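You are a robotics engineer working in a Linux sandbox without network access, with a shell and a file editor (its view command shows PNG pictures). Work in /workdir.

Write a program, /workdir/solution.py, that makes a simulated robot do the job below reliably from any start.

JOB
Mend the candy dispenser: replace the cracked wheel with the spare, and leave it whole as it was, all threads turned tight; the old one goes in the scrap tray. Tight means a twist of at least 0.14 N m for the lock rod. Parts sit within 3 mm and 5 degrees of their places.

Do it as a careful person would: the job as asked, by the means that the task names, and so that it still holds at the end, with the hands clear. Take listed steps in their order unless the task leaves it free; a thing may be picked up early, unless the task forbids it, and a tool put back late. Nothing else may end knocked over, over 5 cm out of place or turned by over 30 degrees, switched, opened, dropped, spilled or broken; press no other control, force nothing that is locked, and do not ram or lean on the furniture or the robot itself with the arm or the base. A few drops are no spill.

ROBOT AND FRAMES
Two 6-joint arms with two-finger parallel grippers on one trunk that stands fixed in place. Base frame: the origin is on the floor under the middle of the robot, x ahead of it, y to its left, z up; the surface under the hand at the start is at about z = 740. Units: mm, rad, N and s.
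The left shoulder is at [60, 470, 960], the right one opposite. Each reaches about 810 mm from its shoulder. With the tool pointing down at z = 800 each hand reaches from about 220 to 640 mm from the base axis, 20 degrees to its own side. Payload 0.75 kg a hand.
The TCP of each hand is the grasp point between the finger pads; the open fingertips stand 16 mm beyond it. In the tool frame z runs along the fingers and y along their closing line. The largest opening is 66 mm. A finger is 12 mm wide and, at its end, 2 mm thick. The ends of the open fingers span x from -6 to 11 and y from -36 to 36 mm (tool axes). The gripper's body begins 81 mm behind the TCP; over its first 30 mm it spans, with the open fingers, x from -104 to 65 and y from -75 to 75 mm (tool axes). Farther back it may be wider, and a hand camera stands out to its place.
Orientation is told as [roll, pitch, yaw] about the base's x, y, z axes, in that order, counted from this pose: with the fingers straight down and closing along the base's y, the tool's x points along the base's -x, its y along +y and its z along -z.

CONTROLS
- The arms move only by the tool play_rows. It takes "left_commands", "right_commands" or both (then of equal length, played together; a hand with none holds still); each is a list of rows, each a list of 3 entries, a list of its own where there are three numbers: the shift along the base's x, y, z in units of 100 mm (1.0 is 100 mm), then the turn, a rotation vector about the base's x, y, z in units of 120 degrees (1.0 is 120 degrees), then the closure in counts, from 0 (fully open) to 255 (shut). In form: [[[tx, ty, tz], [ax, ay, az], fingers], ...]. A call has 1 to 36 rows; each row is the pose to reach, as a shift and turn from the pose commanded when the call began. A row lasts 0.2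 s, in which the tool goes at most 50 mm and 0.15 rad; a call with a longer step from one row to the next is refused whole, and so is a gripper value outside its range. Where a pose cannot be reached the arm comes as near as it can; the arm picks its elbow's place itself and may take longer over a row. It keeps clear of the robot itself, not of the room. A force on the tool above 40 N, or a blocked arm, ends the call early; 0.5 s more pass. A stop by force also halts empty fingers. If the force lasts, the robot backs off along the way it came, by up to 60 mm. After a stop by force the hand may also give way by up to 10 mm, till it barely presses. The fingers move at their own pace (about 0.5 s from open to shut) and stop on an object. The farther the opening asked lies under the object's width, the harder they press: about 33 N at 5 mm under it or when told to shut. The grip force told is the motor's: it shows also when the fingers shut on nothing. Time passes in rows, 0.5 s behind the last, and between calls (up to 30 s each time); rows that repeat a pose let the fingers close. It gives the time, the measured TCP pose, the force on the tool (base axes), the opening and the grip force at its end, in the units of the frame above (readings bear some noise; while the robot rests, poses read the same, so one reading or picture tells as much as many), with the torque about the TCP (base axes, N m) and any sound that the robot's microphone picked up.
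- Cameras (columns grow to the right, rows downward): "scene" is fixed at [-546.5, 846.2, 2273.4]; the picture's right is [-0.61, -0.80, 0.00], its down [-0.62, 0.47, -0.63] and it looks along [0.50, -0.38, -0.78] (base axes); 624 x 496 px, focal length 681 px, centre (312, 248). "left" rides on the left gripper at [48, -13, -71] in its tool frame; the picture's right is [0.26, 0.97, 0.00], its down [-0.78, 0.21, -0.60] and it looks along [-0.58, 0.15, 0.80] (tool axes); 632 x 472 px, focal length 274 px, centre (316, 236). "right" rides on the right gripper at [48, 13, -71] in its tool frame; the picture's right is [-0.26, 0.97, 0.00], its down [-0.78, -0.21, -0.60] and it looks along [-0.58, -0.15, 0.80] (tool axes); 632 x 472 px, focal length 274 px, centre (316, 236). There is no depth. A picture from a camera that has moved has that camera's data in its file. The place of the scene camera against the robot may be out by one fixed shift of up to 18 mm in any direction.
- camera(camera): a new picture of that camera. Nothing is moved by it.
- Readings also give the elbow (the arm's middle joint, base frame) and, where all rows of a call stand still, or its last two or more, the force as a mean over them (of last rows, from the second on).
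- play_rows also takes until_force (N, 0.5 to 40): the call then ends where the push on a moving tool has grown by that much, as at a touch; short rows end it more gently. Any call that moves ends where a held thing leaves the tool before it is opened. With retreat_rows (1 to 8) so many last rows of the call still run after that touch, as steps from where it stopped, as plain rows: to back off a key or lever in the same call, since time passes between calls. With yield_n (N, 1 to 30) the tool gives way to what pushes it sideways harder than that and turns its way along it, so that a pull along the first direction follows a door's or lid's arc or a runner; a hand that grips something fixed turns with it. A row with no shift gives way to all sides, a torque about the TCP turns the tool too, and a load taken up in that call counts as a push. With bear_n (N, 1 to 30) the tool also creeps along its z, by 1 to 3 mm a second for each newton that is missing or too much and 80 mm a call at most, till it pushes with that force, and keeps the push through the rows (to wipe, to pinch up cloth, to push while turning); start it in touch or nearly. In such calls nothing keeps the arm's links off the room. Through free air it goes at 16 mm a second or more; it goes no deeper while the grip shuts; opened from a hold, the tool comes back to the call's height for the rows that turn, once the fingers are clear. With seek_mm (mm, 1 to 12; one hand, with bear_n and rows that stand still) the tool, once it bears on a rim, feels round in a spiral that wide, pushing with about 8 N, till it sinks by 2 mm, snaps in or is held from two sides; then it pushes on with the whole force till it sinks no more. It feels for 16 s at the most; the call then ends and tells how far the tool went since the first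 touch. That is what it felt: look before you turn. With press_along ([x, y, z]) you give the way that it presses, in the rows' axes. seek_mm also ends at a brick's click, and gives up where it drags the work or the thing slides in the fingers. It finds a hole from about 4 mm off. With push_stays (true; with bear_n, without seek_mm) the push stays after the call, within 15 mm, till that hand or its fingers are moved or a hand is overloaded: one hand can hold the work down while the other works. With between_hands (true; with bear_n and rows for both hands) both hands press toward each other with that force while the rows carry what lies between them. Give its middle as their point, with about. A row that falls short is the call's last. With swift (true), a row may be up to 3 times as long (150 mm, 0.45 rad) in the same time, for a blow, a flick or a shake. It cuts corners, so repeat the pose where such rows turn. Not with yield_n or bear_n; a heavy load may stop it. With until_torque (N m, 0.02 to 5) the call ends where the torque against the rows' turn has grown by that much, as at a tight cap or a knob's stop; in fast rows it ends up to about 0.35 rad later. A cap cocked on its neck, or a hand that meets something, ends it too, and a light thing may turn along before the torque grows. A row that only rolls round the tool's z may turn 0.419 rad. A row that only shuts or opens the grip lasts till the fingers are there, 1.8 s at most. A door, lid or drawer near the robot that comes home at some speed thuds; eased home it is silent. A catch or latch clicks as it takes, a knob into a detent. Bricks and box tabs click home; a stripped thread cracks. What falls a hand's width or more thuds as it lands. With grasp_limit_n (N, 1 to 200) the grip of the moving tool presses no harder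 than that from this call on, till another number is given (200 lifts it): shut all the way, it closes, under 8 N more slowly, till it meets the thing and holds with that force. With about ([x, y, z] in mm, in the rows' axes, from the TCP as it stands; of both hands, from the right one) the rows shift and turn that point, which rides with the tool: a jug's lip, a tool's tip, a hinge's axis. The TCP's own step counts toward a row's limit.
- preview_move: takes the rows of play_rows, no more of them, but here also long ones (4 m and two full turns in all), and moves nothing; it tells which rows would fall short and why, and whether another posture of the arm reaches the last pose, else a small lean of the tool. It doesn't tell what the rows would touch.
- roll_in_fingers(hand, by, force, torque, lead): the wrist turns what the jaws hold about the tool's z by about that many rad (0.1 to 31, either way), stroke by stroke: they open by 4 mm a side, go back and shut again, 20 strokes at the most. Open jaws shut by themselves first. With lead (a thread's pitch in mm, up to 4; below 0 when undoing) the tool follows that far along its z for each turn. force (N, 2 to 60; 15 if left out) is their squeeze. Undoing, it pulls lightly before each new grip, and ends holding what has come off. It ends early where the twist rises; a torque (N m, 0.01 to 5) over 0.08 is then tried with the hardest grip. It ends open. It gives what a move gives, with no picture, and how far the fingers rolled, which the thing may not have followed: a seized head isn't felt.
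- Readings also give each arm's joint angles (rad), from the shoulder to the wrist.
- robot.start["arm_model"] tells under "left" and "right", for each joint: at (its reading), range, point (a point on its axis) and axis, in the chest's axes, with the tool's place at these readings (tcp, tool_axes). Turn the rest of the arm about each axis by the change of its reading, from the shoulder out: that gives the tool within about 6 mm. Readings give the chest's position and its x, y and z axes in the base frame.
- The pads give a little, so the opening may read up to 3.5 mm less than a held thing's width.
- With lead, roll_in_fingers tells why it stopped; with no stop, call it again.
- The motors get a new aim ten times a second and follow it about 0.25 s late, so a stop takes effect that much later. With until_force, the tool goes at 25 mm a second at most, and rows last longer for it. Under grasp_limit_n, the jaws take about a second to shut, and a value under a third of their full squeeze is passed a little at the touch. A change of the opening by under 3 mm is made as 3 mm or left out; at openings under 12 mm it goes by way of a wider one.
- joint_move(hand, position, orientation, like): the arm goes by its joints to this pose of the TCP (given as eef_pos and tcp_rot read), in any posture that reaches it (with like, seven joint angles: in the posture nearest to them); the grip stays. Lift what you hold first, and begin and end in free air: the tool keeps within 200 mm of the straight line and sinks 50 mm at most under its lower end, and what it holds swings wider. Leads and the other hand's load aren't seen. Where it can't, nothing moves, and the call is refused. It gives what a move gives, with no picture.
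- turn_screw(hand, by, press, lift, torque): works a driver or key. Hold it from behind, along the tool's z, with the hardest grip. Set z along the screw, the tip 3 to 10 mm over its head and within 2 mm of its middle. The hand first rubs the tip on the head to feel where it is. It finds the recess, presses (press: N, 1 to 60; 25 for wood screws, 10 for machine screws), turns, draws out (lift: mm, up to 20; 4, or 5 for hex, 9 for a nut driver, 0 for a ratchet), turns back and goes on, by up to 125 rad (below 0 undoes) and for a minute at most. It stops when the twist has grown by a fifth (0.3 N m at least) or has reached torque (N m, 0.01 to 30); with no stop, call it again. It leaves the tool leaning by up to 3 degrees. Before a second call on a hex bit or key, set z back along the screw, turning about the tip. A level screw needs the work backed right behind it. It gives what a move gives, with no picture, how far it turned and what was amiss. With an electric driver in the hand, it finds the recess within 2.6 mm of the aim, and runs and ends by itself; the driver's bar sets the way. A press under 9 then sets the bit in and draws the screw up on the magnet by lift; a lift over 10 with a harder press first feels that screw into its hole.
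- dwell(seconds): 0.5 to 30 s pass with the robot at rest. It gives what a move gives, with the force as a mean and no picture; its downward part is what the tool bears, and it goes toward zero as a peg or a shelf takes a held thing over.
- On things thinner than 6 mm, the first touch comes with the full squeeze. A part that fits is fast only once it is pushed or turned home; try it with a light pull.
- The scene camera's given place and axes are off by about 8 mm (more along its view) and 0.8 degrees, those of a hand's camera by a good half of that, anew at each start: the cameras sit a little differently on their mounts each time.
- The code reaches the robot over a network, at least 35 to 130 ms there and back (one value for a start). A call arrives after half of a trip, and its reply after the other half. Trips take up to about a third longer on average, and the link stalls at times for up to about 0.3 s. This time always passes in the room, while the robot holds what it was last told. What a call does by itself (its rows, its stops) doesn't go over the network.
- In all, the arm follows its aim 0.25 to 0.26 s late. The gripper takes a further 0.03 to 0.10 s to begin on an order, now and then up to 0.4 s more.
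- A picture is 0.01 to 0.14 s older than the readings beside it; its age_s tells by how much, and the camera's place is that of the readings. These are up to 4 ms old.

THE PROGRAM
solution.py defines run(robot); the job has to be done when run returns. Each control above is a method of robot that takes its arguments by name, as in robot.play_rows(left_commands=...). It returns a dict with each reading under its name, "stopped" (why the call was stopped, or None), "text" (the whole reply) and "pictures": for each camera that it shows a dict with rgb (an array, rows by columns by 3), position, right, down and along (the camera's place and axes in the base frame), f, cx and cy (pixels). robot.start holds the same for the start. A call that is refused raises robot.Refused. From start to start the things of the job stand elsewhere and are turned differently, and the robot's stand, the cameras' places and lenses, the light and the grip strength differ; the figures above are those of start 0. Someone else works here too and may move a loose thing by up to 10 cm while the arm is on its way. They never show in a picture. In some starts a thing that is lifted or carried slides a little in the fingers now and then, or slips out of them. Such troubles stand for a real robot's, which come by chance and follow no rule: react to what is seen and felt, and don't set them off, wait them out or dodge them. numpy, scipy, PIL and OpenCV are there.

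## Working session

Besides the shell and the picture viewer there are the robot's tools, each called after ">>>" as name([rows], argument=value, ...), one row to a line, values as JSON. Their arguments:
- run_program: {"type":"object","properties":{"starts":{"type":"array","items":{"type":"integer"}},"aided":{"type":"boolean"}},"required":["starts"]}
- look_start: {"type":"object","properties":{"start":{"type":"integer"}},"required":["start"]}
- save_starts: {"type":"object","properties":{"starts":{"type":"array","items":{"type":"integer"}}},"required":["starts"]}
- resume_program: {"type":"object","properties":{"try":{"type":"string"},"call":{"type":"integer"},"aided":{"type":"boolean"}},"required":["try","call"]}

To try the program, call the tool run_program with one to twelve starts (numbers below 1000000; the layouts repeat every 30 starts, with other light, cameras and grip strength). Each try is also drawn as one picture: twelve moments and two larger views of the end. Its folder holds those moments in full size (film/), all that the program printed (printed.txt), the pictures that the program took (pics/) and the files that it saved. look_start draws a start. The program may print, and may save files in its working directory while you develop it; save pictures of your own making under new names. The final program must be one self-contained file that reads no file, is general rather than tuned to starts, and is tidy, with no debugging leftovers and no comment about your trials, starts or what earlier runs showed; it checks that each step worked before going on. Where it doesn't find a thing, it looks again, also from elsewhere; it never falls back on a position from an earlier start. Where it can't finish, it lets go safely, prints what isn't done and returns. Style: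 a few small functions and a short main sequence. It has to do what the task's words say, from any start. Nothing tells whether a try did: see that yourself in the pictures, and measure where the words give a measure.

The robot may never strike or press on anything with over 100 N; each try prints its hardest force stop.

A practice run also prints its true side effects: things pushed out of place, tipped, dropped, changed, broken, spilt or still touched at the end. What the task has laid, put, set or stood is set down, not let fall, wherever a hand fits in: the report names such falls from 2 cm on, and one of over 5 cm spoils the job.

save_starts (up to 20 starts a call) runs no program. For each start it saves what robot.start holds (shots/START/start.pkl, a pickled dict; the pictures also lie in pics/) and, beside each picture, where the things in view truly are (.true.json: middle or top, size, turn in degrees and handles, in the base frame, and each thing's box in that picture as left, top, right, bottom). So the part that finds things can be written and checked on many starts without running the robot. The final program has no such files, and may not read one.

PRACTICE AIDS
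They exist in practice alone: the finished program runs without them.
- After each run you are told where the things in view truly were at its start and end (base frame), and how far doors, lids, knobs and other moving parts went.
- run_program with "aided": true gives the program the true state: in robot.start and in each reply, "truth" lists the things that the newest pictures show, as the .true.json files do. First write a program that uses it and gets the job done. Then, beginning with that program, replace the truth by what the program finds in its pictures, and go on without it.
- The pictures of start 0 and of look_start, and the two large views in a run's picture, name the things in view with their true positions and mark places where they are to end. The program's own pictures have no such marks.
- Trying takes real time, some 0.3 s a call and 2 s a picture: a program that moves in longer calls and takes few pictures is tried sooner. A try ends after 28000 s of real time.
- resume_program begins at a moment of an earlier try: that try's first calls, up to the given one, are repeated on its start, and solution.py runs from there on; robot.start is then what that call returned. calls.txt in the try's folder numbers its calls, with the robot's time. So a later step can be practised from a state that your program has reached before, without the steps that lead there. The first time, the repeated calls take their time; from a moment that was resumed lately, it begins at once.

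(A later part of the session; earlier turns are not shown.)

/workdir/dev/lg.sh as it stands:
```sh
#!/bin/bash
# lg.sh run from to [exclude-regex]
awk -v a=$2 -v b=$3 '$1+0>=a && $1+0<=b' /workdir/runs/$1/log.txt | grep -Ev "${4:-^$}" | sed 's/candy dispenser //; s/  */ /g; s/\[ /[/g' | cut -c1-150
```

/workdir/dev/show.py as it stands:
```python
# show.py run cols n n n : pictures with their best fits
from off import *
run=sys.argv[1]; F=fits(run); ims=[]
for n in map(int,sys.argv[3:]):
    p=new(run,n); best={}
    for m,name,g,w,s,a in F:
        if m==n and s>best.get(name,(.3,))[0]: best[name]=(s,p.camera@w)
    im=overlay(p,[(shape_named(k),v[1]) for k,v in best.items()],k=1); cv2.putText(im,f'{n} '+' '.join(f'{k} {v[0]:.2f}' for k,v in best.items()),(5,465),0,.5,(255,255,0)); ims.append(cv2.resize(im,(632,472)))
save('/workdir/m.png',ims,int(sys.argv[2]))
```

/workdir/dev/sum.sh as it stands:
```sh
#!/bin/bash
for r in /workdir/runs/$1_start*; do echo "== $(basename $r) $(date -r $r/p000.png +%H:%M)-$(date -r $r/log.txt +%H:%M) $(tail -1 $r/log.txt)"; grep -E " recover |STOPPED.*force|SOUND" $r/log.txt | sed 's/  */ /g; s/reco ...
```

>>> run_program(starts=[19,20,21,22,23,24,25,26,27,28,29,0], aided=true)

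```text
start 19: the program ran to its end; ended at 853 s after 430 calls; force stops 0; side effects: none; picture: runs/041_start19/film.png
truly, at the start (base frame, mm): candy dispenser base middle [283.0, 243.0, 802.0], turned -110.0 degrees; spare middle [312.0, -77.0, 751.0], turned 62.0 degrees; brush disc middle [293.0, 240.0, 843.0], turned -110.0 degrees; candy dispenser globe middle [293.0, 240.0, 876.0], turned -110.0 degrees; candy dispenser lid middle [293.0, 240.0, 926.0], turned -110.0 degrees; lock rod middle [293.0, 240.0, 908.0], turned -110.0 degrees; cracked wheel middle [293.0, 240.0, 821.0], turned -110.0 degrees; scrap tray top [506.0, -98.0, 744.0], turned -107.0 degrees
truly, at the end (base frame, mm): candy dispenser base middle [284.0, 243.0, 802.0], turned -110.0 degrees; spare middle [295.0, 240.0, 821.0], turned 129.0 degrees; brush disc middle [295.0, 239.0, 843.0], turned -111.0 degrees; candy dispenser globe middle [294.0, 239.0, 876.0], turned -110.0 degrees; candy dispenser lid middle [295.0, 239.0, 926.0], turned -112.0 degrees; lock rod middle [294.0, 239.0, 908.0], turned -3.0 degrees; cracked wheel middle [511.0, -101.0, 755.0], turned 151.0 degrees; scrap tray top [506.0, -99.0, 744.0], turned -107.0 degrees

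start 20: the program ran to its end; ended at 831 s after 407 calls; force stops 0; side effects: none; picture: runs/041_start20/film.png
truly, at the start (base frame, mm): candy dispenser base middle [416.0, 195.0, 802.0], turned -83.0 degrees; spare middle [222.0, 53.0, 751.0], turned -68.0 degrees; brush disc middle [427.0, 196.0, 843.0], turned -83.0 degrees; candy dispenser globe middle [427.0, 196.0, 876.0], turned -83.0 degrees; candy dispenser lid middle [427.0, 196.0, 926.0], turned -83.0 degrees; lock rod middle [427.0, 196.0, 908.0], turned -83.0 degrees; cracked wheel middle [427.0, 196.0, 821.0], turned -83.0 degrees; scrap tray top [390.0, -181.0, 744.0], turned -120.0 degrees; scrap tray middle [390.0, -181.0, 753.0], turned -120.0 degrees
truly, at the end (base frame, mm): candy dispenser base middle [416.0, 194.0, 802.0], turned -82.0 degrees; brush disc middle [427.0, 196.0, 843.0], turned -82.0 degrees; candy dispenser globe middle [428.0, 195.0, 876.0], turned -81.0 degrees; candy dispenser lid middle [427.0, 196.0, 926.0], turned -82.0 degrees; lock rod middle [427.0, 196.0, 908.0], turned 1.0 degrees; cracked wheel middle [390.0, -180.0, 755.0], turned -123.0 degrees; scrap tray top [390.0, -181.0, 744.0], turned -120.0 degrees

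start 21: the program ran to its end; ended at 771 s after 400 calls; force stops 0; side effects: none; picture: runs/041_start21/film.png
truly, at the start (base frame, mm): candy dispenser base middle [324.0, 127.0, 802.0], turned -136.0 degrees; spare middle [262.0, -67.0, 751.0], turned -18.0 degrees; brush disc middle [331.0, 119.0, 843.0], turned -136.0 degrees; candy dispenser globe middle [331.0, 119.0, 876.0], turned -136.0 degrees; candy dispenser lid middle [331.0, 119.0, 926.0], turned -136.0 degrees; lock rod middle [331.0, 119.0, 908.0], turned -136.0 degrees; cracked wheel middle [331.0, 119.0, 821.0], turned -136.0 degrees; scrap tray top [498.0, -237.0, 744.0], turned -92.0 degrees; leaflet middle [701.0, 191.0, 873.0], turned -100.0 degrees; scrap tray middle [498.0, -237.0, 753.0], turned -92.0 degrees
truly, at the end (base frame, mm): candy dispenser base middle [324.0, 127.0, 802.0], turned -136.0 degrees; brush disc middle [332.0, 119.0, 843.0], turned -136.0 degrees; candy dispenser globe middle [331.0, 118.0, 876.0], turned -140.0 degrees; candy dispenser lid middle [332.0, 119.0, 926.0], turned -136.0 degrees; lock rod middle [331.0, 119.0, 908.0], turned -31.0 degrees; cracked wheel middle [500.0, -236.0, 755.0], turned -17.0 degrees; scrap tray top [498.0, -237.0, 744.0], turned -92.0 degrees

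start 22: the program ran to its end; ended at 812 s after 418 calls; force stops 0; side effects: none; picture: runs/041_start22/film.png
truly, at the start (base frame, mm): candy dispenser base middle [380.0, 223.0, 802.0], turned -103.0 degrees; spare middle [439.0, -5.0, 751.0], turned -2.0 degrees; brush disc middle [390.0, 220.0, 843.0], turned -103.0 degrees; candy dispenser globe middle [390.0, 220.0, 876.0], turned -103.0 degrees; candy dispenser lid middle [390.0, 220.0, 926.0], turned -103.0 degrees; lock rod middle [390.0, 220.0, 908.0], turned -103.0 degrees; cracked wheel middle [390.0, 220.0, 821.0], turned -103.0 degrees; scrap tray top [507.0, -167.0, 744.0], turned -123.0 degrees; scrap tray middle [507.0, -167.0, 753.0], turned -123.0 degrees
truly, at the end (base frame, mm): candy dispenser base middle [380.0, 223.0, 802.0], turned -103.0 degrees; brush disc middle [391.0, 221.0, 843.0], turned -103.0 degrees; candy dispenser globe middle [391.0, 220.0, 876.0], turned -102.0 degrees; candy dispenser lid middle [390.0, 220.0, 926.0], turned -102.0 degrees; lock rod middle [391.0, 220.0, 908.0], turned 15.0 degrees; cracked wheel middle [508.0, -167.0, 755.0], turned -153.0 degrees; scrap tray top [507.0, -167.0, 744.0], turned -123.0 degrees

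start 23: the program ran to its end; ended at 855 s after 417 calls; force stops 0; side effects: none; picture: runs/041_start23/film.png
truly, at the start (base frame, mm): candy dispenser base middle [364.0, 119.0, 802.0], turned -78.0 degrees; spare middle [304.0, -87.0, 751.0], turned -81.0 degrees; brush disc middle [374.0, 121.0, 843.0], turned -78.0 degrees; candy dispenser globe middle [374.0, 121.0, 876.0], turned -78.0 degrees; candy dispenser lid middle [374.0, 121.0, 926.0], turned -78.0 degrees; lock rod middle [374.0, 121.0, 908.0], turned -78.0 degrees; cracked wheel middle [374.0, 121.0, 821.0], turned -78.0 degrees; scrap tray top [391.0, -259.0, 744.0], turned -58.0 degrees; scrap tray middle [391.0, -259.0, 753.0], turned -58.0 degrees
truly, at the end (base frame, mm): candy dispenser base middle [364.0, 119.0, 802.0], turned -78.0 degrees; brush disc middle [375.0, 121.0, 843.0], turned -78.0 degrees; candy dispenser globe middle [375.0, 122.0, 876.0], turned -77.0 degrees; candy dispenser lid middle [375.0, 122.0, 926.0], turned -72.0 degrees; lock rod middle [375.0, 121.0, 908.0], turned -16.0 degrees; cracked wheel middle [390.0, -251.0, 755.0], turned -133.0 degrees; scrap tray top [391.0, -259.0, 744.0], turned -58.0 degrees; scrap tray middle [391.0, -259.0, 753.0], turned -58.0 degrees

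start 24: the program ran to its end; ended at 666 s after 303 calls; force stops 0; side effects: none; picture: runs/041_start24/film.png
truly, at the start (base frame, mm): candy dispenser base middle [379.0, 158.0, 802.0], turned -110.0 degrees; spare middle [289.0, -15.0, 751.0], turned 146.0 degrees; brush disc middle [389.0, 154.0, 843.0], turned -110.0 degrees; candy dispenser globe middle [389.0, 154.0, 876.0], turned -110.0 degrees; candy dispenser lid middle [389.0, 154.0, 926.0], turned -110.0 degrees; lock rod middle [389.0, 154.0, 908.0], turned -110.0 degrees; cracked wheel middle [389.0, 154.0, 821.0], turned -110.0 degrees; scrap tray top [489.0, -148.0, 744.0], turned -83.0 degrees; scrap tray middle [489.0, -148.0, 753.0], turned -83.0 degrees
truly, at the end (base frame, mm): candy dispenser base middle [379.0, 158.0, 802.0], turned -110.0 degrees; spare middle [390.0, 154.0, 821.0], turned 131.0 degrees; brush disc middle [390.0, 154.0, 843.0], turned -110.0 degrees; candy dispenser globe middle [327.0, 459.0, 782.0], turned -77.0 degrees; candy dispenser lid middle [468.0, 339.0, 754.0], turned -80.0 degrees; lock rod middle [467.0, 339.0, 790.0], turned -84.0 degrees; cracked wheel middle [487.0, -146.0, 755.0], turned -129.0 degrees; scrap tray top [488.0, -148.0, 744.0], turned -83.0 degrees
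RuntimeError: too many surveys (dev limit)

start 25: the program ran to its end; ended at 825 s after 418 calls; force stops 0; side effects: none; picture: runs/041_start25/film.png
truly, at the start (base frame, mm): candy dispenser base middle [306.0, 240.0, 802.0], turned -13.0 degrees; spare middle [241.0, 58.0, 751.0], turned -100.0 degrees; brush disc middle [309.0, 250.0, 843.0], turned -13.0 degrees; candy dispenser globe middle [309.0, 250.0, 876.0], turned -13.0 degrees; candy dispenser lid middle [309.0, 250.0, 926.0], turned -13.0 degrees; lock rod middle [309.0, 250.0, 908.0], turned -13.0 degrees; cracked wheel middle [309.0, 250.0, 821.0], turned -13.0 degrees; scrap tray top [424.0, -99.0, 744.0], turned -73.0 degrees; leaflet middle [575.0, 496.0, 873.0], turned -108.0 degrees
truly, at the end (base frame, mm): candy dispenser base middle [307.0, 240.0, 802.0], turned -13.0 degrees; brush disc middle [309.0, 250.0, 843.0], turned -13.0 degrees; candy dispenser globe middle [310.0, 250.0, 876.0], turned -10.0 degrees; candy dispenser lid middle [309.0, 250.0, 926.0], turned -5.0 degrees; lock rod middle [309.0, 250.0, 908.0], turned -173.0 degrees; cracked wheel middle [431.0, -97.0, 755.0], turned -42.0 degrees; scrap tray top [424.0, -99.0, 744.0], turned -73.0 degrees; leaflet middle [575.0, 496.0, 873.0], turned -108.0 degrees

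start 26: the program ran to its end; ended at 778 s after 403 calls; force stops 0; side effects: none; picture: runs/041_start26/film.png
truly, at the start (base frame, mm): candy dispenser base middle [296.0, 297.0, 802.0], turned -78.0 degrees; spare middle [346.0, 139.0, 751.0], turned -25.0 degrees; brush disc middle [306.0, 300.0, 843.0], turned -78.0 degrees; candy dispenser globe middle [306.0, 300.0, 876.0], turned -78.0 degrees; candy dispenser lid middle [306.0, 300.0, 926.0], turned -78.0 degrees; lock rod middle [306.0, 300.0, 908.0], turned -78.0 degrees; scrap tray top [391.0, -93.0, 744.0], turned 41.0 degrees
truly, at the end (base frame, mm): candy dispenser base middle [296.0, 298.0, 802.0], turned -78.0 degrees; brush disc middle [307.0, 299.0, 843.0], turned -78.0 degrees; candy dispenser globe middle [307.0, 299.0, 876.0], turned -79.0 degrees; candy dispenser lid middle [307.0, 299.0, 926.0], turned -77.0 degrees; lock rod middle [307.0, 300.0, 908.0], turned 15.0 degrees; cracked wheel middle [396.0, -99.0, 755.0], turned -167.0 degrees; scrap tray top [391.0, -93.0, 744.0], turned 41.0 degrees

start 27: the program ran to its end; ended at 803 s after 408 calls; force stops 0; side effects: none; picture: runs/041_start27/film.png
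truly, at the start (base frame, mm): candy dispenser base middle [310.0, 103.0, 802.0], turned -116.0 degrees; spare middle [226.0, -101.0, 751.0], turned -113.0 degrees; brush disc middle [319.0, 98.0, 843.0], turned -116.0 degrees; candy dispenser globe middle [319.0, 98.0, 876.0], turned -116.0 degrees; candy dispenser lid middle [319.0, 98.0, 926.0], turned -116.0 degrees; lock rod middle [319.0, 98.0, 908.0], turned -116.0 degrees; cracked wheel middle [319.0, 98.0, 821.0], turned -116.0 degrees; scrap tray top [523.0, -147.0, 744.0], turned -122.0 degrees; leaflet middle [642.0, 330.0, 873.0], turned -72.0 degrees; scrap tray middle [523.0, -147.0, 753.0], turned -122.0 degrees
truly, at the end (base frame, mm): candy dispenser base middle [310.0, 103.0, 802.0], turned -116.0 degrees; brush disc middle [320.0, 98.0, 843.0], turned -115.0 degrees; candy dispenser globe middle [320.0, 98.0, 876.0], turned -122.0 degrees; candy dispenser lid middle [320.0, 98.0, 926.0], turned -116.0 degrees; lock rod middle [320.0, 99.0, 908.0], turned -25.0 degrees; cracked wheel middle [524.0, -148.0, 755.0], turned -92.0 degrees; scrap tray top [523.0, -147.0, 744.0], turned -122.0 degrees

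start 28: the program ran to its end; ended at 762 s after 402 calls; force stops 0; side effects: none; picture: runs/041_start28/film.png
truly, at the start (base frame, mm): candy dispenser base middle [434.0, 343.0, 802.0], turned -88.0 degrees; spare middle [384.0, -17.0, 751.0], turned -103.0 degrees; brush disc middle [444.0, 344.0, 843.0], turned -88.0 degrees; candy dispenser globe middle [444.0, 344.0, 876.0], turned -88.0 degrees; candy dispenser lid middle [444.0, 344.0, 926.0], turned -88.0 degrees; lock rod middle [444.0, 344.0, 908.0], turned -88.0 degrees; cracked wheel middle [444.0, 344.0, 821.0], turned -88.0 degrees
truly, at the end (base frame, mm): candy dispenser base middle [433.0, 344.0, 802.0], turned -86.0 degrees; spare middle [444.0, 345.0, 821.0], turned -86.0 degrees; brush disc middle [444.0, 345.0, 843.0], turned -85.0 degrees; candy dispenser globe middle [444.0, 344.0, 876.0], turned -81.0 degrees; candy dispenser lid middle [444.0, 344.0, 926.0], turned -87.0 degrees; lock rod middle [443.0, 345.0, 908.0], turned 21.0 degrees; cracked wheel middle [538.0, -66.0, 755.0], turned -144.0 degrees; scrap tray top [537.0, -70.0, 744.0], turned -70.0 degrees

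start 29: the program ran to its end; ended at 1030 s after 494 calls; force stops 2, the hardest at 40 N; side effects: none; picture: runs/041_start29/film.png
truly, at the start (base frame, mm): candy dispenser base middle [327.0, 3.0, 802.0], turned -82.0 degrees; spare middle [339.0, -205.0, 751.0], turned -59.0 degrees; brush disc middle [337.0, 4.0, 843.0], turned -82.0 degrees; candy dispenser globe middle [337.0, 4.0, 876.0], turned -82.0 degrees; candy dispenser lid middle [337.0, 4.0, 926.0], turned -82.0 degrees; lock rod middle [337.0, 4.0, 908.0], turned -82.0 degrees; cracked wheel middle [337.0, 4.0, 821.0], turned -82.0 degrees; scrap tray top [525.0, -209.0, 744.0], turned -56.0 degrees; scrap tray middle [525.0, -209.0, 753.0], turned -56.0 degrees; leaflet middle [603.0, 190.0, 873.0], turned -102.0 degrees
truly, at the end (base frame, mm): candy dispenser base middle [330.0, 7.0, 802.0], turned -80.0 degrees; spare middle [341.0, 9.0, 821.0], turned -80.0 degrees; brush disc middle [341.0, 9.0, 843.0], turned -79.0 degrees; candy dispenser globe middle [341.0, 8.0, 876.0], turned -79.0 degrees; candy dispenser lid middle [341.0, 8.0, 926.0], turned -91.0 degrees; lock rod middle [340.0, 9.0, 908.0], turned -147.0 degrees; cracked wheel middle [532.0, -206.0, 755.0], turned -41.0 degrees; scrap tray top [527.0, -209.0, 744.0], turned -56.0 degrees

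start 0: the program ran to its end; ended at 505 s after 211 calls; force stops 0; side effects: none; picture: runs/041_start0/film.png
truly, at the start (base frame, mm): candy dispenser base middle [297.0, 203.0, 802.0], turned -29.0 degrees; spare middle [267.0, -77.0, 751.0], turned 164.0 degrees; brush disc middle [302.0, 212.0, 843.0], turned -29.0 degrees; candy dispenser globe middle [302.0, 212.0, 876.0], turned -29.0 degrees; candy dispenser lid middle [302.0, 212.0, 926.0], turned -29.0 degrees; lock rod middle [302.0, 212.0, 908.0], turned -29.0 degrees; cracked wheel middle [302.0, 212.0, 821.0], turned -29.0 degrees; scrap tray top [462.0, -177.0, 744.0], turned -106.0 degrees; leaflet middle [561.0, 453.0, 873.0], turned -74.0 degrees; scrap tray middle [462.0, -177.0, 753.0], turned -106.0 degrees
truly, at the end (base frame, mm): candy dispenser base middle [297.0, 203.0, 802.0], turned -29.0 degrees; spare middle [426.0, -23.0, 755.0], turned 79.0 degrees; brush disc middle [473.0, 142.0, 749.0], turned -30.0 degrees; candy dispenser globe middle [310.0, 601.0, 782.0], turned 27.0 degrees; candy dispenser lid middle [351.0, 401.0, 754.0], turned 31.0 degrees; lock rod middle [350.0, 402.0, 790.0], turned 27.0 degrees; cracked wheel middle [465.0, -182.0, 755.0], turned -61.0 degrees; scrap tray top [462.0, -178.0, 744.0], turned -106.0 degrees; leaflet middle [561.0, 453.0, 873.0], turned -74.0 degrees
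Stopped, as stopped in row 13 (right hand): the held thing left the tool; the commanded pose is now the measured one. Not done: put in the spare wheel, put back the brush disc, put back the globe, put back the lid, tighten the lock rod
```

```bash
cd /workdir; sed -i 's/grep -E "TROUBLE|STOPPED|SOUND"/grep -E " recover |STOPPED.*force|SOUND"/; s/s\/TROUBLE \/\//s\/recover \/\/; s\/stopped in row\/\//' dev/sum.sh; dev/sum.sh 041 8 | grep -v "^$"
```

```text
== 041_start0 09:01-09:17 211  505.1  END cpu 49.367767257000004
172 392.9 the spare wheel is no longer where it was ;180 415.3 the spare wheel is out of reach ;197 471.0 something is in the way of the spare wheel ;201 478.6 something is in the way of the spare wheel ;205 487.1 the right hand does not get there ;207 492.9 a hand is still shut ;
== 041_start19 09:00-09:30 430  853.4  END cpu 56.777926409
== 041_start20 09:01-09:30 407  830.9  END cpu 56.269031782
== 041_start21 09:00-09:27 400  771.3  END cpu 55.953047544
== 041_start22 09:00-09:29 418  811.5  END cpu 57.409355409
== 041_start23 09:00-09:29 417  854.8  END cpu 62.684240265
198 459.1 the spare wheel is no longer where it was ;229 520.4 the spare wheel does not sit right ;
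== 041_start24 09:00-09:22 303  665.4  END cpu 80.411850105
291 638.3 the globe is not to be seen ;
== 041_start25 09:00-09:30 418  825.0  END cpu 57.915805982
138 310.9  7 (left hand): the held thing left the tool; the commanded ;
== 041_start26 09:01-09:29 403  777.6  END cpu 55.454566177000004
== 041_start27 09:01-09:29 408  802.7  END cpu 60.418062225
225 500.6 the globe is no longer where it was ;
== 041_start28 09:00-09:28 402  762.2  END cpu 51.815880375
== 041_start29 09:00-09:36 494 1030.0  END cpu 64.725634923
294 681.6 STOPPED  6 (left hand): the force on the tool passed its lim;294 681.6  6 (left hand): the force on the tool passed its limit at 40;328 755.4 STOPPED  5 (left hand): the force on the tool passed its lim;328 755.4  5 (left hand): the force on the tool passed its limit at 40;
```

```bash
cd /workdir; dev/lg.sh 041_start0 173 197 'TRUE (crack|leaf|scrap)|locate|jaws [46]' | cut -c1-120 | tail -42; cd dev; python3 show.py 041_start0 2 $(awk '$1>=190&&$1<=197&&/PIC/{print $4}' ../runs/041_start0/log.txt | tail -2)
```

```text
180 415.3 fit WHEEL_WHITE (0.76 [191.7 -121.2 739.7][-0.4 0.4]y41.4) d [-4.3 -0.4 -0.3] c0.66
180 415.3 fit WHEEL_WHITE (0.59 [191.7 -121.2 739.4][-0.5 0.2]y80.6) d [-4.2 -0.5 -0.6] c0.66
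180 415.3 fit WHEEL_WHITE (0.76 [191.7 -121.2 739.7][-0.5 0.4]y41.5) d [-4.3 -0.4 -0.3] c0.66
180 415.3 plan left spare wheel <3> 
180 415.3 TROUBLE the spare wheel is out of reach
180 415.3 recover the spare wheel is out of reach 
182 419.8 go 5 [179. -62.8 1010.3][0.1 0.2]y-77.4 miss [-3.8 16.3 3. ] F8
182 419.8 put_back spare wheel 
183 425.9 go 24 [272.9 230. 951.5][-0.4 0.3]y-48.2 miss [-1. 0.9 -0.5] F6
184 425.9 PIC 38 left [272.9 230. 951.5][-0.4 0.3]y-48.2 err [-0.1 0.2 -0.8 2.9 -0.3] 1.2
184 425.9 fit BASE (0.95 [290.7 210.5 739.8][-0.2 -0.1]y-30.5) d [0.1 0.1 -0.2] c0.99
184 425.9 fetch left spare wheel <3> 
184 425.9 plan left spare wheel <3> 
184 425.9 set_aside spare wheel right {'taker': <<run_path>.Arm object at 0x7feae7ca92b0>}
185 432.2 go 23 [229.3 468.7 1070. ][-0. 0.3]y-0.5 miss [-0.7 -1.3 -0. ] F10
186 439.1 go 27 [182.9 -144.1 970.9][-0. -0.2]y69.5 miss [0.1 0.4 -0.1] F6
187 439.1 PIC 39 right [182.9 -144.1 970.9][-0. -0.2]y69.5 err [0.1 0.1 -2.1 1. -2.4] 2.8
187 439.1 fit WHEEL_WHITE (0.71 [206.1 -123.7 739.2][-0.7 -0.5]y41.2) d [-0.5 -2.6 -0.8] c0.65
187 439.1 fit WHEEL_WHITE (0.57 [206.2 -123.6 738.6][-0.7 -0.4]y121.2) d [-0.4 -2.5 -1.4] c0.65
187 439.1 fit WHEEL_WHITE (0.71 [206.1 -123.7 739.2][-0.7 -0.5]y41.2) d [-0.5 -2.6 -0.8] c0.65
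187 439.1 plan right spare wheel <477> <477> 
187 439.1 plan -> ([0.3 -0.3 26.4][-12. 12.]y135.0 [300. 20. 740.][0. 0.]y-48.8)
187 439.1 pick right spare wheel [0.3 -0.3 26.4][-12. 12.]y135.0 
189 450.1 go 39 [215.2 -124.8 795.8][-16. 1.7]y176.0 miss [0. -0.2 -0.7] F6
190 450.1 PIC 40 right [215.2 -124.8 795.8][-16. 1.7]y176.0 err [0.2 0.1 -2.1 1. -2.4] 3.2
190 450.1 fit WHEEL_WHITE (0.87 [204.5 -124.1 740.7][0.3 0.2]y41.1) d [-1.4 -0.5 0.7] c0.84
190 450.1 fit WHEEL_WHITE (0.64 [204.5 -124.1 740.7][0.2 0.3]y99.5) d [-1.4 -0.6 0.7] c0.84
190 450.1 fit WHEEL_WHITE (0.87 [204.5 -124.1 740.7][0.3 0.2]y41.1) d [-1.4 -0.5 0.7] c0.84
192 454.7 go 6 [205.9 -123. 766.2][-17. 1.3]y176.3 miss [0.5 0.3 -0.4] F7
193 456.1 TRUE spare [204. -119. 751. 162. 0.]
193 456.1 jaws 0 22.0 [205.7 -123. 766.4][-17. 1.3]y176.3 F3
193 456.1 set_down right [300. 20. 740.][0. 0.]y-48.8 
194 464.1 TRUE spare [297. 22. 1020. 61. 31.]
195 468.1 TRUE spare [298. 25. 777. 61. 31.]
195 468.1 go 47 [299.7 20.2 796.4][1.4 16.6]y86.1 miss [-0.6 0.8 0.2] F6
196 468.1 PIC 41 right [299.7 20.2 796.4][1.4 16.6]y86.1 err [0.1 -0.1 -2.1 1.2 -2.6] 1.6
196 468.1 fit WHEEL_WHITE (0.23 [299.6 21.3 773.2][-0.3 5.7]y-44.0) d [0.2 0.6 3. ] c0.38
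196 468.1 fit WHEEL_WHITE (0.23 [300.2 18.6 772. ][-0.6 10.6]y-54.5) d [0.6 0. 1.6] c0.31
197 471.0 TRUE spare [299. 28. 769. 61. 30.]
197 471.0 go 6 [300.9 23.4 787.7][1.7 17.7]y86.3 miss [0.6 4.1 11.5] F13
197 471.0 TROUBLE something is in the way of the spare wheel
197 471.0 recover something is in the way of the spare wheel 
```

View /workdir/m.png

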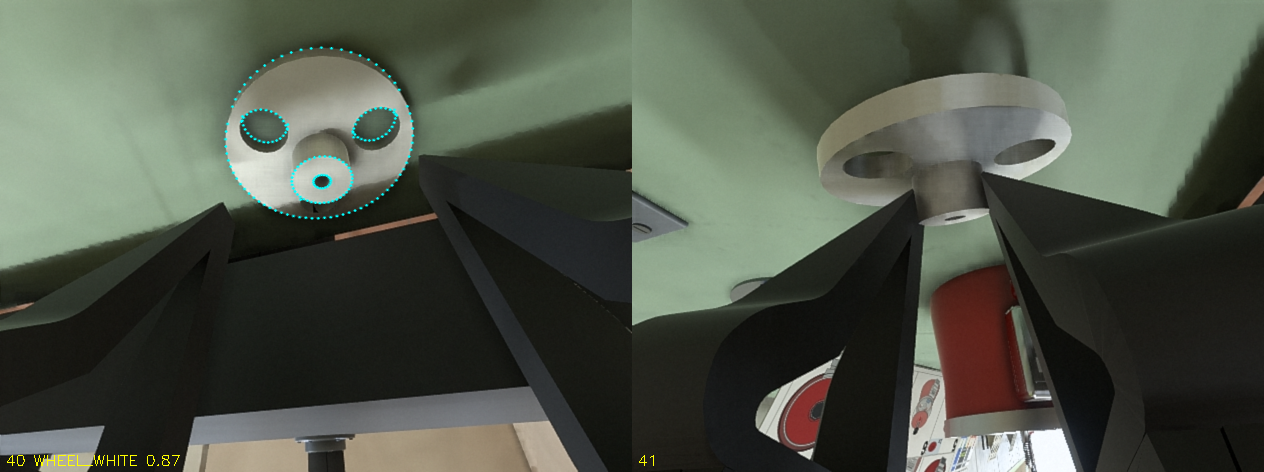

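```bash
cd /workdir; wc -l src/*; cat src/a_head.py src/d_arm.py
```

```text
   78 src/a_head.py
  223 src/b_vision.py
   36 src/c_shapes.py
  214 src/d_arm.py
   92 src/e_parts.py
  196 src/f_bench.py
  420 src/g_steps.py
 1259 total
"""Mend the candy dispenser: swap its cracked wheel for the spare and close it up again.

The left hand undoes the lock rod and sets the lid (with the rod standing in it), the globe and
the brush disc aside. The cracked wheel goes to the scrap tray, the spare onto the post, the
other parts go back as they were, and the rod is turned tight. Parts are found by fitting their
edges to the pictures of the hand cameras. Lengths are in mm, angles in rad, poses are 4x4.
"""
from dataclasses import dataclass
from itertools import product
from math import pi, radians
from operator import itemgetter

import cv2
import numpy as np
from numpy.linalg import inv, norm
from scipy import ndimage
from scipy.optimize import least_squares
from scipy.spatial.transform import Rotation

TABLE = 740.0


class Trouble(Exception):
    """A step did not work out."""


# ---------------------------------------------------------------- geometry

def pose(position=(0, 0, 0), turn=(0, 0, 0)):
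    """A pose, or a stack of poses, from positions and rotation vectors."""
    position, turn = np.broadcast_arrays(position, turn)
    result = np.tile(np.eye(4), (turn.size // 3, 1, 1))
    result[:, :3, :3] = Rotation.from_rotvec(turn.reshape(-1, 3).astype(float)).as_matrix()
    result[:, :3, 3] = position.reshape(-1, 3)
    return result.reshape(turn.shape[:-1] + (4, 4))


def up(height):
    return pose(np.multiply.outer(height, (0, 0, 1)))


def spin(angle):
    return pose(turn=np.multiply.outer(angle, (0, 0, 1)))


def pitch(angle):
    return pose(turn=np.multiply.outer(angle, (0, 1, 0)))


def turn_of(frame):
    return Rotation.from_matrix(frame[:3, :3]).as_rotvec()


def yaw_of(frame):
    return np.arctan2(frame[1, 0], frame[0, 0])


def tilt_of(frame):
    return np.arccos(np.clip(frame[2, 2], -1, 1))


def level(frame):
    return pose(frame[:3, 3]) @ spin(yaw_of(frame))


def apart(first, second):
    """The level distance between two poses."""
    return norm(first[..., :2, 3] - second[..., :2, 3], axis=-1)


def moved(frame, points):
    """Rows of points, taken through a pose or a stack of poses."""
    return np.asarray(points) @ np.swapaxes(frame[..., :3, :3], -1, -2) + frame[..., None, :3, 3]


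DOWN = pitch(pi)


# ---------------------------------------------------------------- moving

OPEN = 66.0
LIKELY_ERROR = np.r_[np.radians([.01, .8, 1, 3, 3, 4]), 5]
HAND = np.array([np.multiply(corner, (*signs, 1)) for signs in product((-1, 1), repeat=2)
                 for corner in ((15, 50, 0), (35, 70, -55), (35, 70, -160))])


class Arm:
    """One arm, steered by its joints so that their friction and reading errors can be made up for.

    The joints are swing, shoulder, elbow, forearm roll, wrist bend and twist about the tool's z.
    """

    def __init__(self, robot, name):
        self.robot, self.name = robot, name
        model = robot.start["arm_model"][name]
        knots = np.array([model["point"][joint] for joint in (1, 3, 5)] + [model["tcp"]])
        self.shoulder = knots[0] + robot.start["chest position"]
        self.upper, self.fore, self.hand = norm(np.diff(knots, axis=0), axis=1)
        self.error = np.zeros(7)            # of the six joint readings, and of the height
        self.lessons = []                   # the latest sightings, from which these are reckoned
        self.trim = np.zeros((2, 6))        # what experience adds to the friction model
        self.read(robot.start)
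        self.aim, self.closure, self.held = self.joints, 0, None
        self.adrift = True                  # whether the aim is only a guess, as after a stop
        self.mount = self.camera_mount(Picture(robot.start["pictures"][name]))

    def camera_mount(self, picture):
        """Where the camera really sits on the hand, from how it shows the fingers."""
        _, tool = fit_from(picture, Shape(finger_edges(self.width)), self.tool,
                           np.repeat([4, .005], 3), np.zeros(6), (35, 25, 16, 10, 6, 3, 2, 2))
        return inv(tool) @ picture.camera

    def forward(self, joints):
        swing, shoulder, elbow, roll, bend, twist = np.moveaxis(joints, -1, 0)
        return (pose(self.shoulder) @ spin(swing) @ pitch(shoulder) @ up(self.upper) @ pitch(elbow)
                @ up(self.fore) @ spin(roll) @ pitch(bend) @ spin(twist) @ up(self.hand))

    def inverse(self, tool):
        x, y, z = np.moveaxis(tool[..., :3, 3] - self.hand * tool[..., :3, 2] - self.shoulder, -1, 0)
        swing = np.arctan2(y, x)
        elbow = np.arccos(np.clip((x * x + y * y + z * z - self.upper ** 2 - self.fore ** 2)
                                  / (2 * self.upper * self.fore), -1, 1))
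        shoulder = np.arctan2(np.hypot(x, y), z) - np.arctan2(
            self.fore * np.sin(elbow), self.upper + self.fore * np.cos(elbow))
        wrist = pitch(-shoulder - elbow) @ spin(-swing) @ tool
        return np.stack([swing, shoulder, elbow, np.arctan2(wrist[..., 1, 2], wrist[..., 0, 2]),
                         np.arccos(np.clip(wrist[..., 2, 2], -1, 1)),
                         np.arctan2(wrist[..., 2, 1], -wrist[..., 2, 0])], -1)

    def true_pose(self, joints, error=None):
        error = self.error if error is None else error
        return up(error[6]) @ self.forward(joints + error[:6])

    def joints_for(self, tool):
        return self.inverse(up(-self.error[6]) @ tool) - self.error[:6]

    def reaches(self, tool):
        _, _, elbow, roll, bend, twist = np.moveaxis(self.joints_for(tool), -1, 0)
        return ((.3 < elbow) & (elbow < 2.6) & (np.abs(roll) < 1.6)
                & (.25 < bend) & (bend < 2.15) & (np.abs(twist) < 2.85))

    def clears_trunk(self, tool):
        """Whether the robot lets the hand come this near to the front of its own plate."""
        as_read = self.forward(self.joints_for(tool))
        return np.hypot(moved(as_read, HAND)[..., 0].min(-1) - 53, as_read[..., 2, 3] - 760) > 120

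    def drawn_in(self, tool):
        """A pose, shifted level toward the shoulder as far as the arm falls short of it."""
        wrist = tool[..., :3, 3] - self.hand * tool[..., :3, 2] - self.shoulder - (0, 0, self.error[6])
        reach = np.sqrt((self.upper + self.fore - 6) ** 2 - wrist[..., 2:] ** 2)
        return pose(wrist * (1, 1, 0) * np.minimum(reach / norm(wrist[..., :2], axis=-1)[..., None] - 1, 0)) @ tool

    def distance(self, where):
        return apart(where, pose(self.shoulder))

    def facing(self, position):
        """A level pose at a position, with its x away from the shoulder."""
        x, y, _ = position - self.shoulder
        return pose(position) @ spin(np.arctan2(y, x))

    @property
    def tool(self):
        return self.true_pose(self.joints)

    @property
    def emptied(self):
        return self.held and self.width < max(self.held.width - 4, .8)

    def read(self, reply):
        turn = Rotation.from_euler("xyz", reply[self.name + "_tcp_rot"]).as_rotvec()
        self.joints = self.inverse(pose(reply[self.name + "_eef_pos"], turn) @ DOWN)
        self.width = reply[self.name + "_width"]
        self.torque = reply[self.name + "_wrist_torque"][2]

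    def learn(self, name, from_tool, height):
        """Refine the reading errors: things seen stand level, at their heights, and mostly stay put."""
        self.lessons = self.lessons[-11:] + [(name, self.joints, from_tool, height)]
        names, joints, from_tools, heights = map(np.array, zip(*sorted(self.lessons, key=itemgetter(0))))
        things = self.true_pose(joints) @ from_tools
        same = (names[1:] == names[:-1]) & (apart(things[1:], things[:-1]) < 45)
        noise = .5 + (norm(from_tools[:, :3, 3:], axis=1) / 220) ** 2

        def misfit(error):
            things = self.true_pose(joints, error) @ from_tools
            stance = np.c_[things[:, 2, :2] * 150, things[:, 2, 3] - heights] / noise
            drift = np.diff(things[:, :2, 3], axis=0) / (1 + noise[1:] + noise[:-1])
            return np.r_[error / LIKELY_ERROR, stance.ravel(), drift[same].ravel()]
        self.error = least_squares(misfit, self.error + 1e-3, loss="soft_l1", x_scale=LIKELY_ERROR, ftol=1e-4).x

    def slack(self, joints):
        """The aims between which friction holds each joint still at these angles."""
        far = norm(self.forward(joints)[:2, 3] - self.shoulder[:2]) - 400
        return joints + self.trim + 1e-3 * np.array([[-2.3, -38 - .09 * far, -13.5, -2.5, -4, -4.5],
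                                                     [2.3, -2 - .025 * far, 2, 2.5, 4, 4.5]])

    def send(self, aims, **options):
        """Play rows of joint aims; tell why they were stopped, if they were."""
        for first in range(0, len(aims), 36):
            start, targets = self.forward(self.aim), self.forward(np.array(aims[first:first + 36]))
            turns = np.array([turn_of(target @ inv(start)) for target in targets])
            turns *= norm(turns, axis=1).max() > .009
            rows = [[((target - start)[:3, 3] / 100).tolist(), (turn / radians(120)).tolist(),
                     self.closure] for target, turn in zip(targets, turns)]
            reply = self.robot.play_rows(**{self.name + "_commands": rows}, **options)
            self.read(reply)
            self.aim = self.inverse(pose(targets[-1, :3, 3], turn_of(pose(turn=turns[-1]) @ start)))
            if reply["stopped"] or "out of reach" in reply["text"]:
                self.aim, self.adrift = self.slack(self.joints).mean(0), True
                return reply["stopped"] or f"the {self.name} hand does not get there"
        return None

    def follow(self, path, touching=False):
        """Go along tool poses, leading each joint by its friction in the way it has to move."""
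        aims, passed, way = [self.aim], self.joints, np.zeros(6)
        for joints in self.joints_for(self.drawn_in(np.array(path))):
            moving = np.abs(joints - passed) > np.array([.5, 1.5, 1, 1, 1.5, 1]) * 1e-3
            way = np.where(moving, np.sign(joints - passed), way)
            aim = np.clip(aims[-1] + way * moving * pi, *self.slack(joints))
            if np.abs(aim - aims[-1] - joints + passed).max() > .012:
                aims += self.rows_between(aims[-1], aim - joints + passed)
            aims += self.rows_between(aims[-1], aim)
            passed = np.where(moving, joints, passed)
        free = (np.abs(joints - self.joints) > .005) & (not touching and not self.adrift)
        stopped = self.send(aims[1:] + [aim, aim])
        if stopped or self.emptied:
            raise Trouble(stopped or f"the {self.held.name} has slipped out")
        self.trim += np.array([way < 0, way > 0]) * free * .5 * np.clip(joints - self.joints, -.006, .006)
        self.trim = np.clip(self.trim, -.012, .012)

    def rows_between(self, first, last):
        start, end = self.forward(first), self.forward(last)
        count = int(max(norm((end - start)[:3, 3]) / 46, norm(turn_of(end @ inv(start))) / .14)) + 1
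        return list(np.linspace(first, last, count + 1)[1:])

    def move(self, goal, stride=15, touching=False):
        self.follow(straight(self.tool, goal, stride), touching)

    def swing(self, start, goal):
        """The way to a far pose that turns the joints evenly and changes height evenly."""
        first, last = self.joints_for(self.drawn_in(np.array([start, goal])))
        change = np.abs(last - first)
        parts = easing(max(np.hypot(change[0] * 500, change[2] * 220) / 35, change[5] / .13))
        path = self.true_pose(first + np.outer(parts, last - first))
        path[:, 2, 3] = start[2, 3] + parts * (goal - start)[2, 3]
        return path

    def jump(self, goal):
        """Let the robot find its own way to a pose in free air; its aim is then known exactly."""
        aim = self.slack(self.joints_for(self.drawn_in(goal))).mean(0)
        target = self.forward(aim)
        angles = Rotation.from_rotvec(turn_of(target @ DOWN)).as_euler("xyz")
        self.read(self.robot.joint_move(hand=self.name, position=target[:3, 3].tolist(),
                                        orientation=angles.tolist()))
        self.aim, self.adrift = aim, False

    def relax(self, bearing=0, rows=0):
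        """Aim so that the arm pushes no way at all, or only bears down by a lead of its shoulder."""
        aim = self.slack(self.joints).mean(0) + (0, bearing, 0, 0, 0, 0)
        self.send(self.rows_between(self.aim, aim) + [aim] * rows)

    def jaws(self, width):
        """Open to a width, or grip with 0."""
        self.closure = round(255 * (1 - width / OPEN))
        self.relax(rows=3)

    def twist(self, angle, stride=.4, sink=0, **options):
        """Turn about the tool's z, clockwise from above if the angle is positive, and sink along it."""
        parts = np.r_[np.linspace(0, 1, int(abs(angle) / stride) + 2)[1:], 1]
        path = self.forward(self.aim) @ up(parts * sink) @ spin(parts * angle)
        return self.send(self.inverse(path), **options)

    def picture(self):
        picture = Picture(self.robot.camera(camera=self.name)["pictures"][self.name], self)
        for hull in finger_hulls(self.width):
            picture.hide(moved(inv(self.mount), hull))
        return picture


def easing(rows):
    """The parts of a way done after each row, slowing down at the end."""
    count = max(int(np.ceil(rows)), 1)
    return np.r_[1:count, count - .4, count - .12, count] / count


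def straight(start, goal, stride):
    """The straight way between two poses, so many mm to a row."""
    shift, turn = (goal - start)[:3, 3], turn_of(goal @ inv(start))
    turn *= norm(turn) > .012
    return [pose(start[:3, 3] + part * shift, turn_of(pose(turn=part * turn) @ start))
            for part in easing(max(norm(shift) / stride, norm(turn) / .09))]
```

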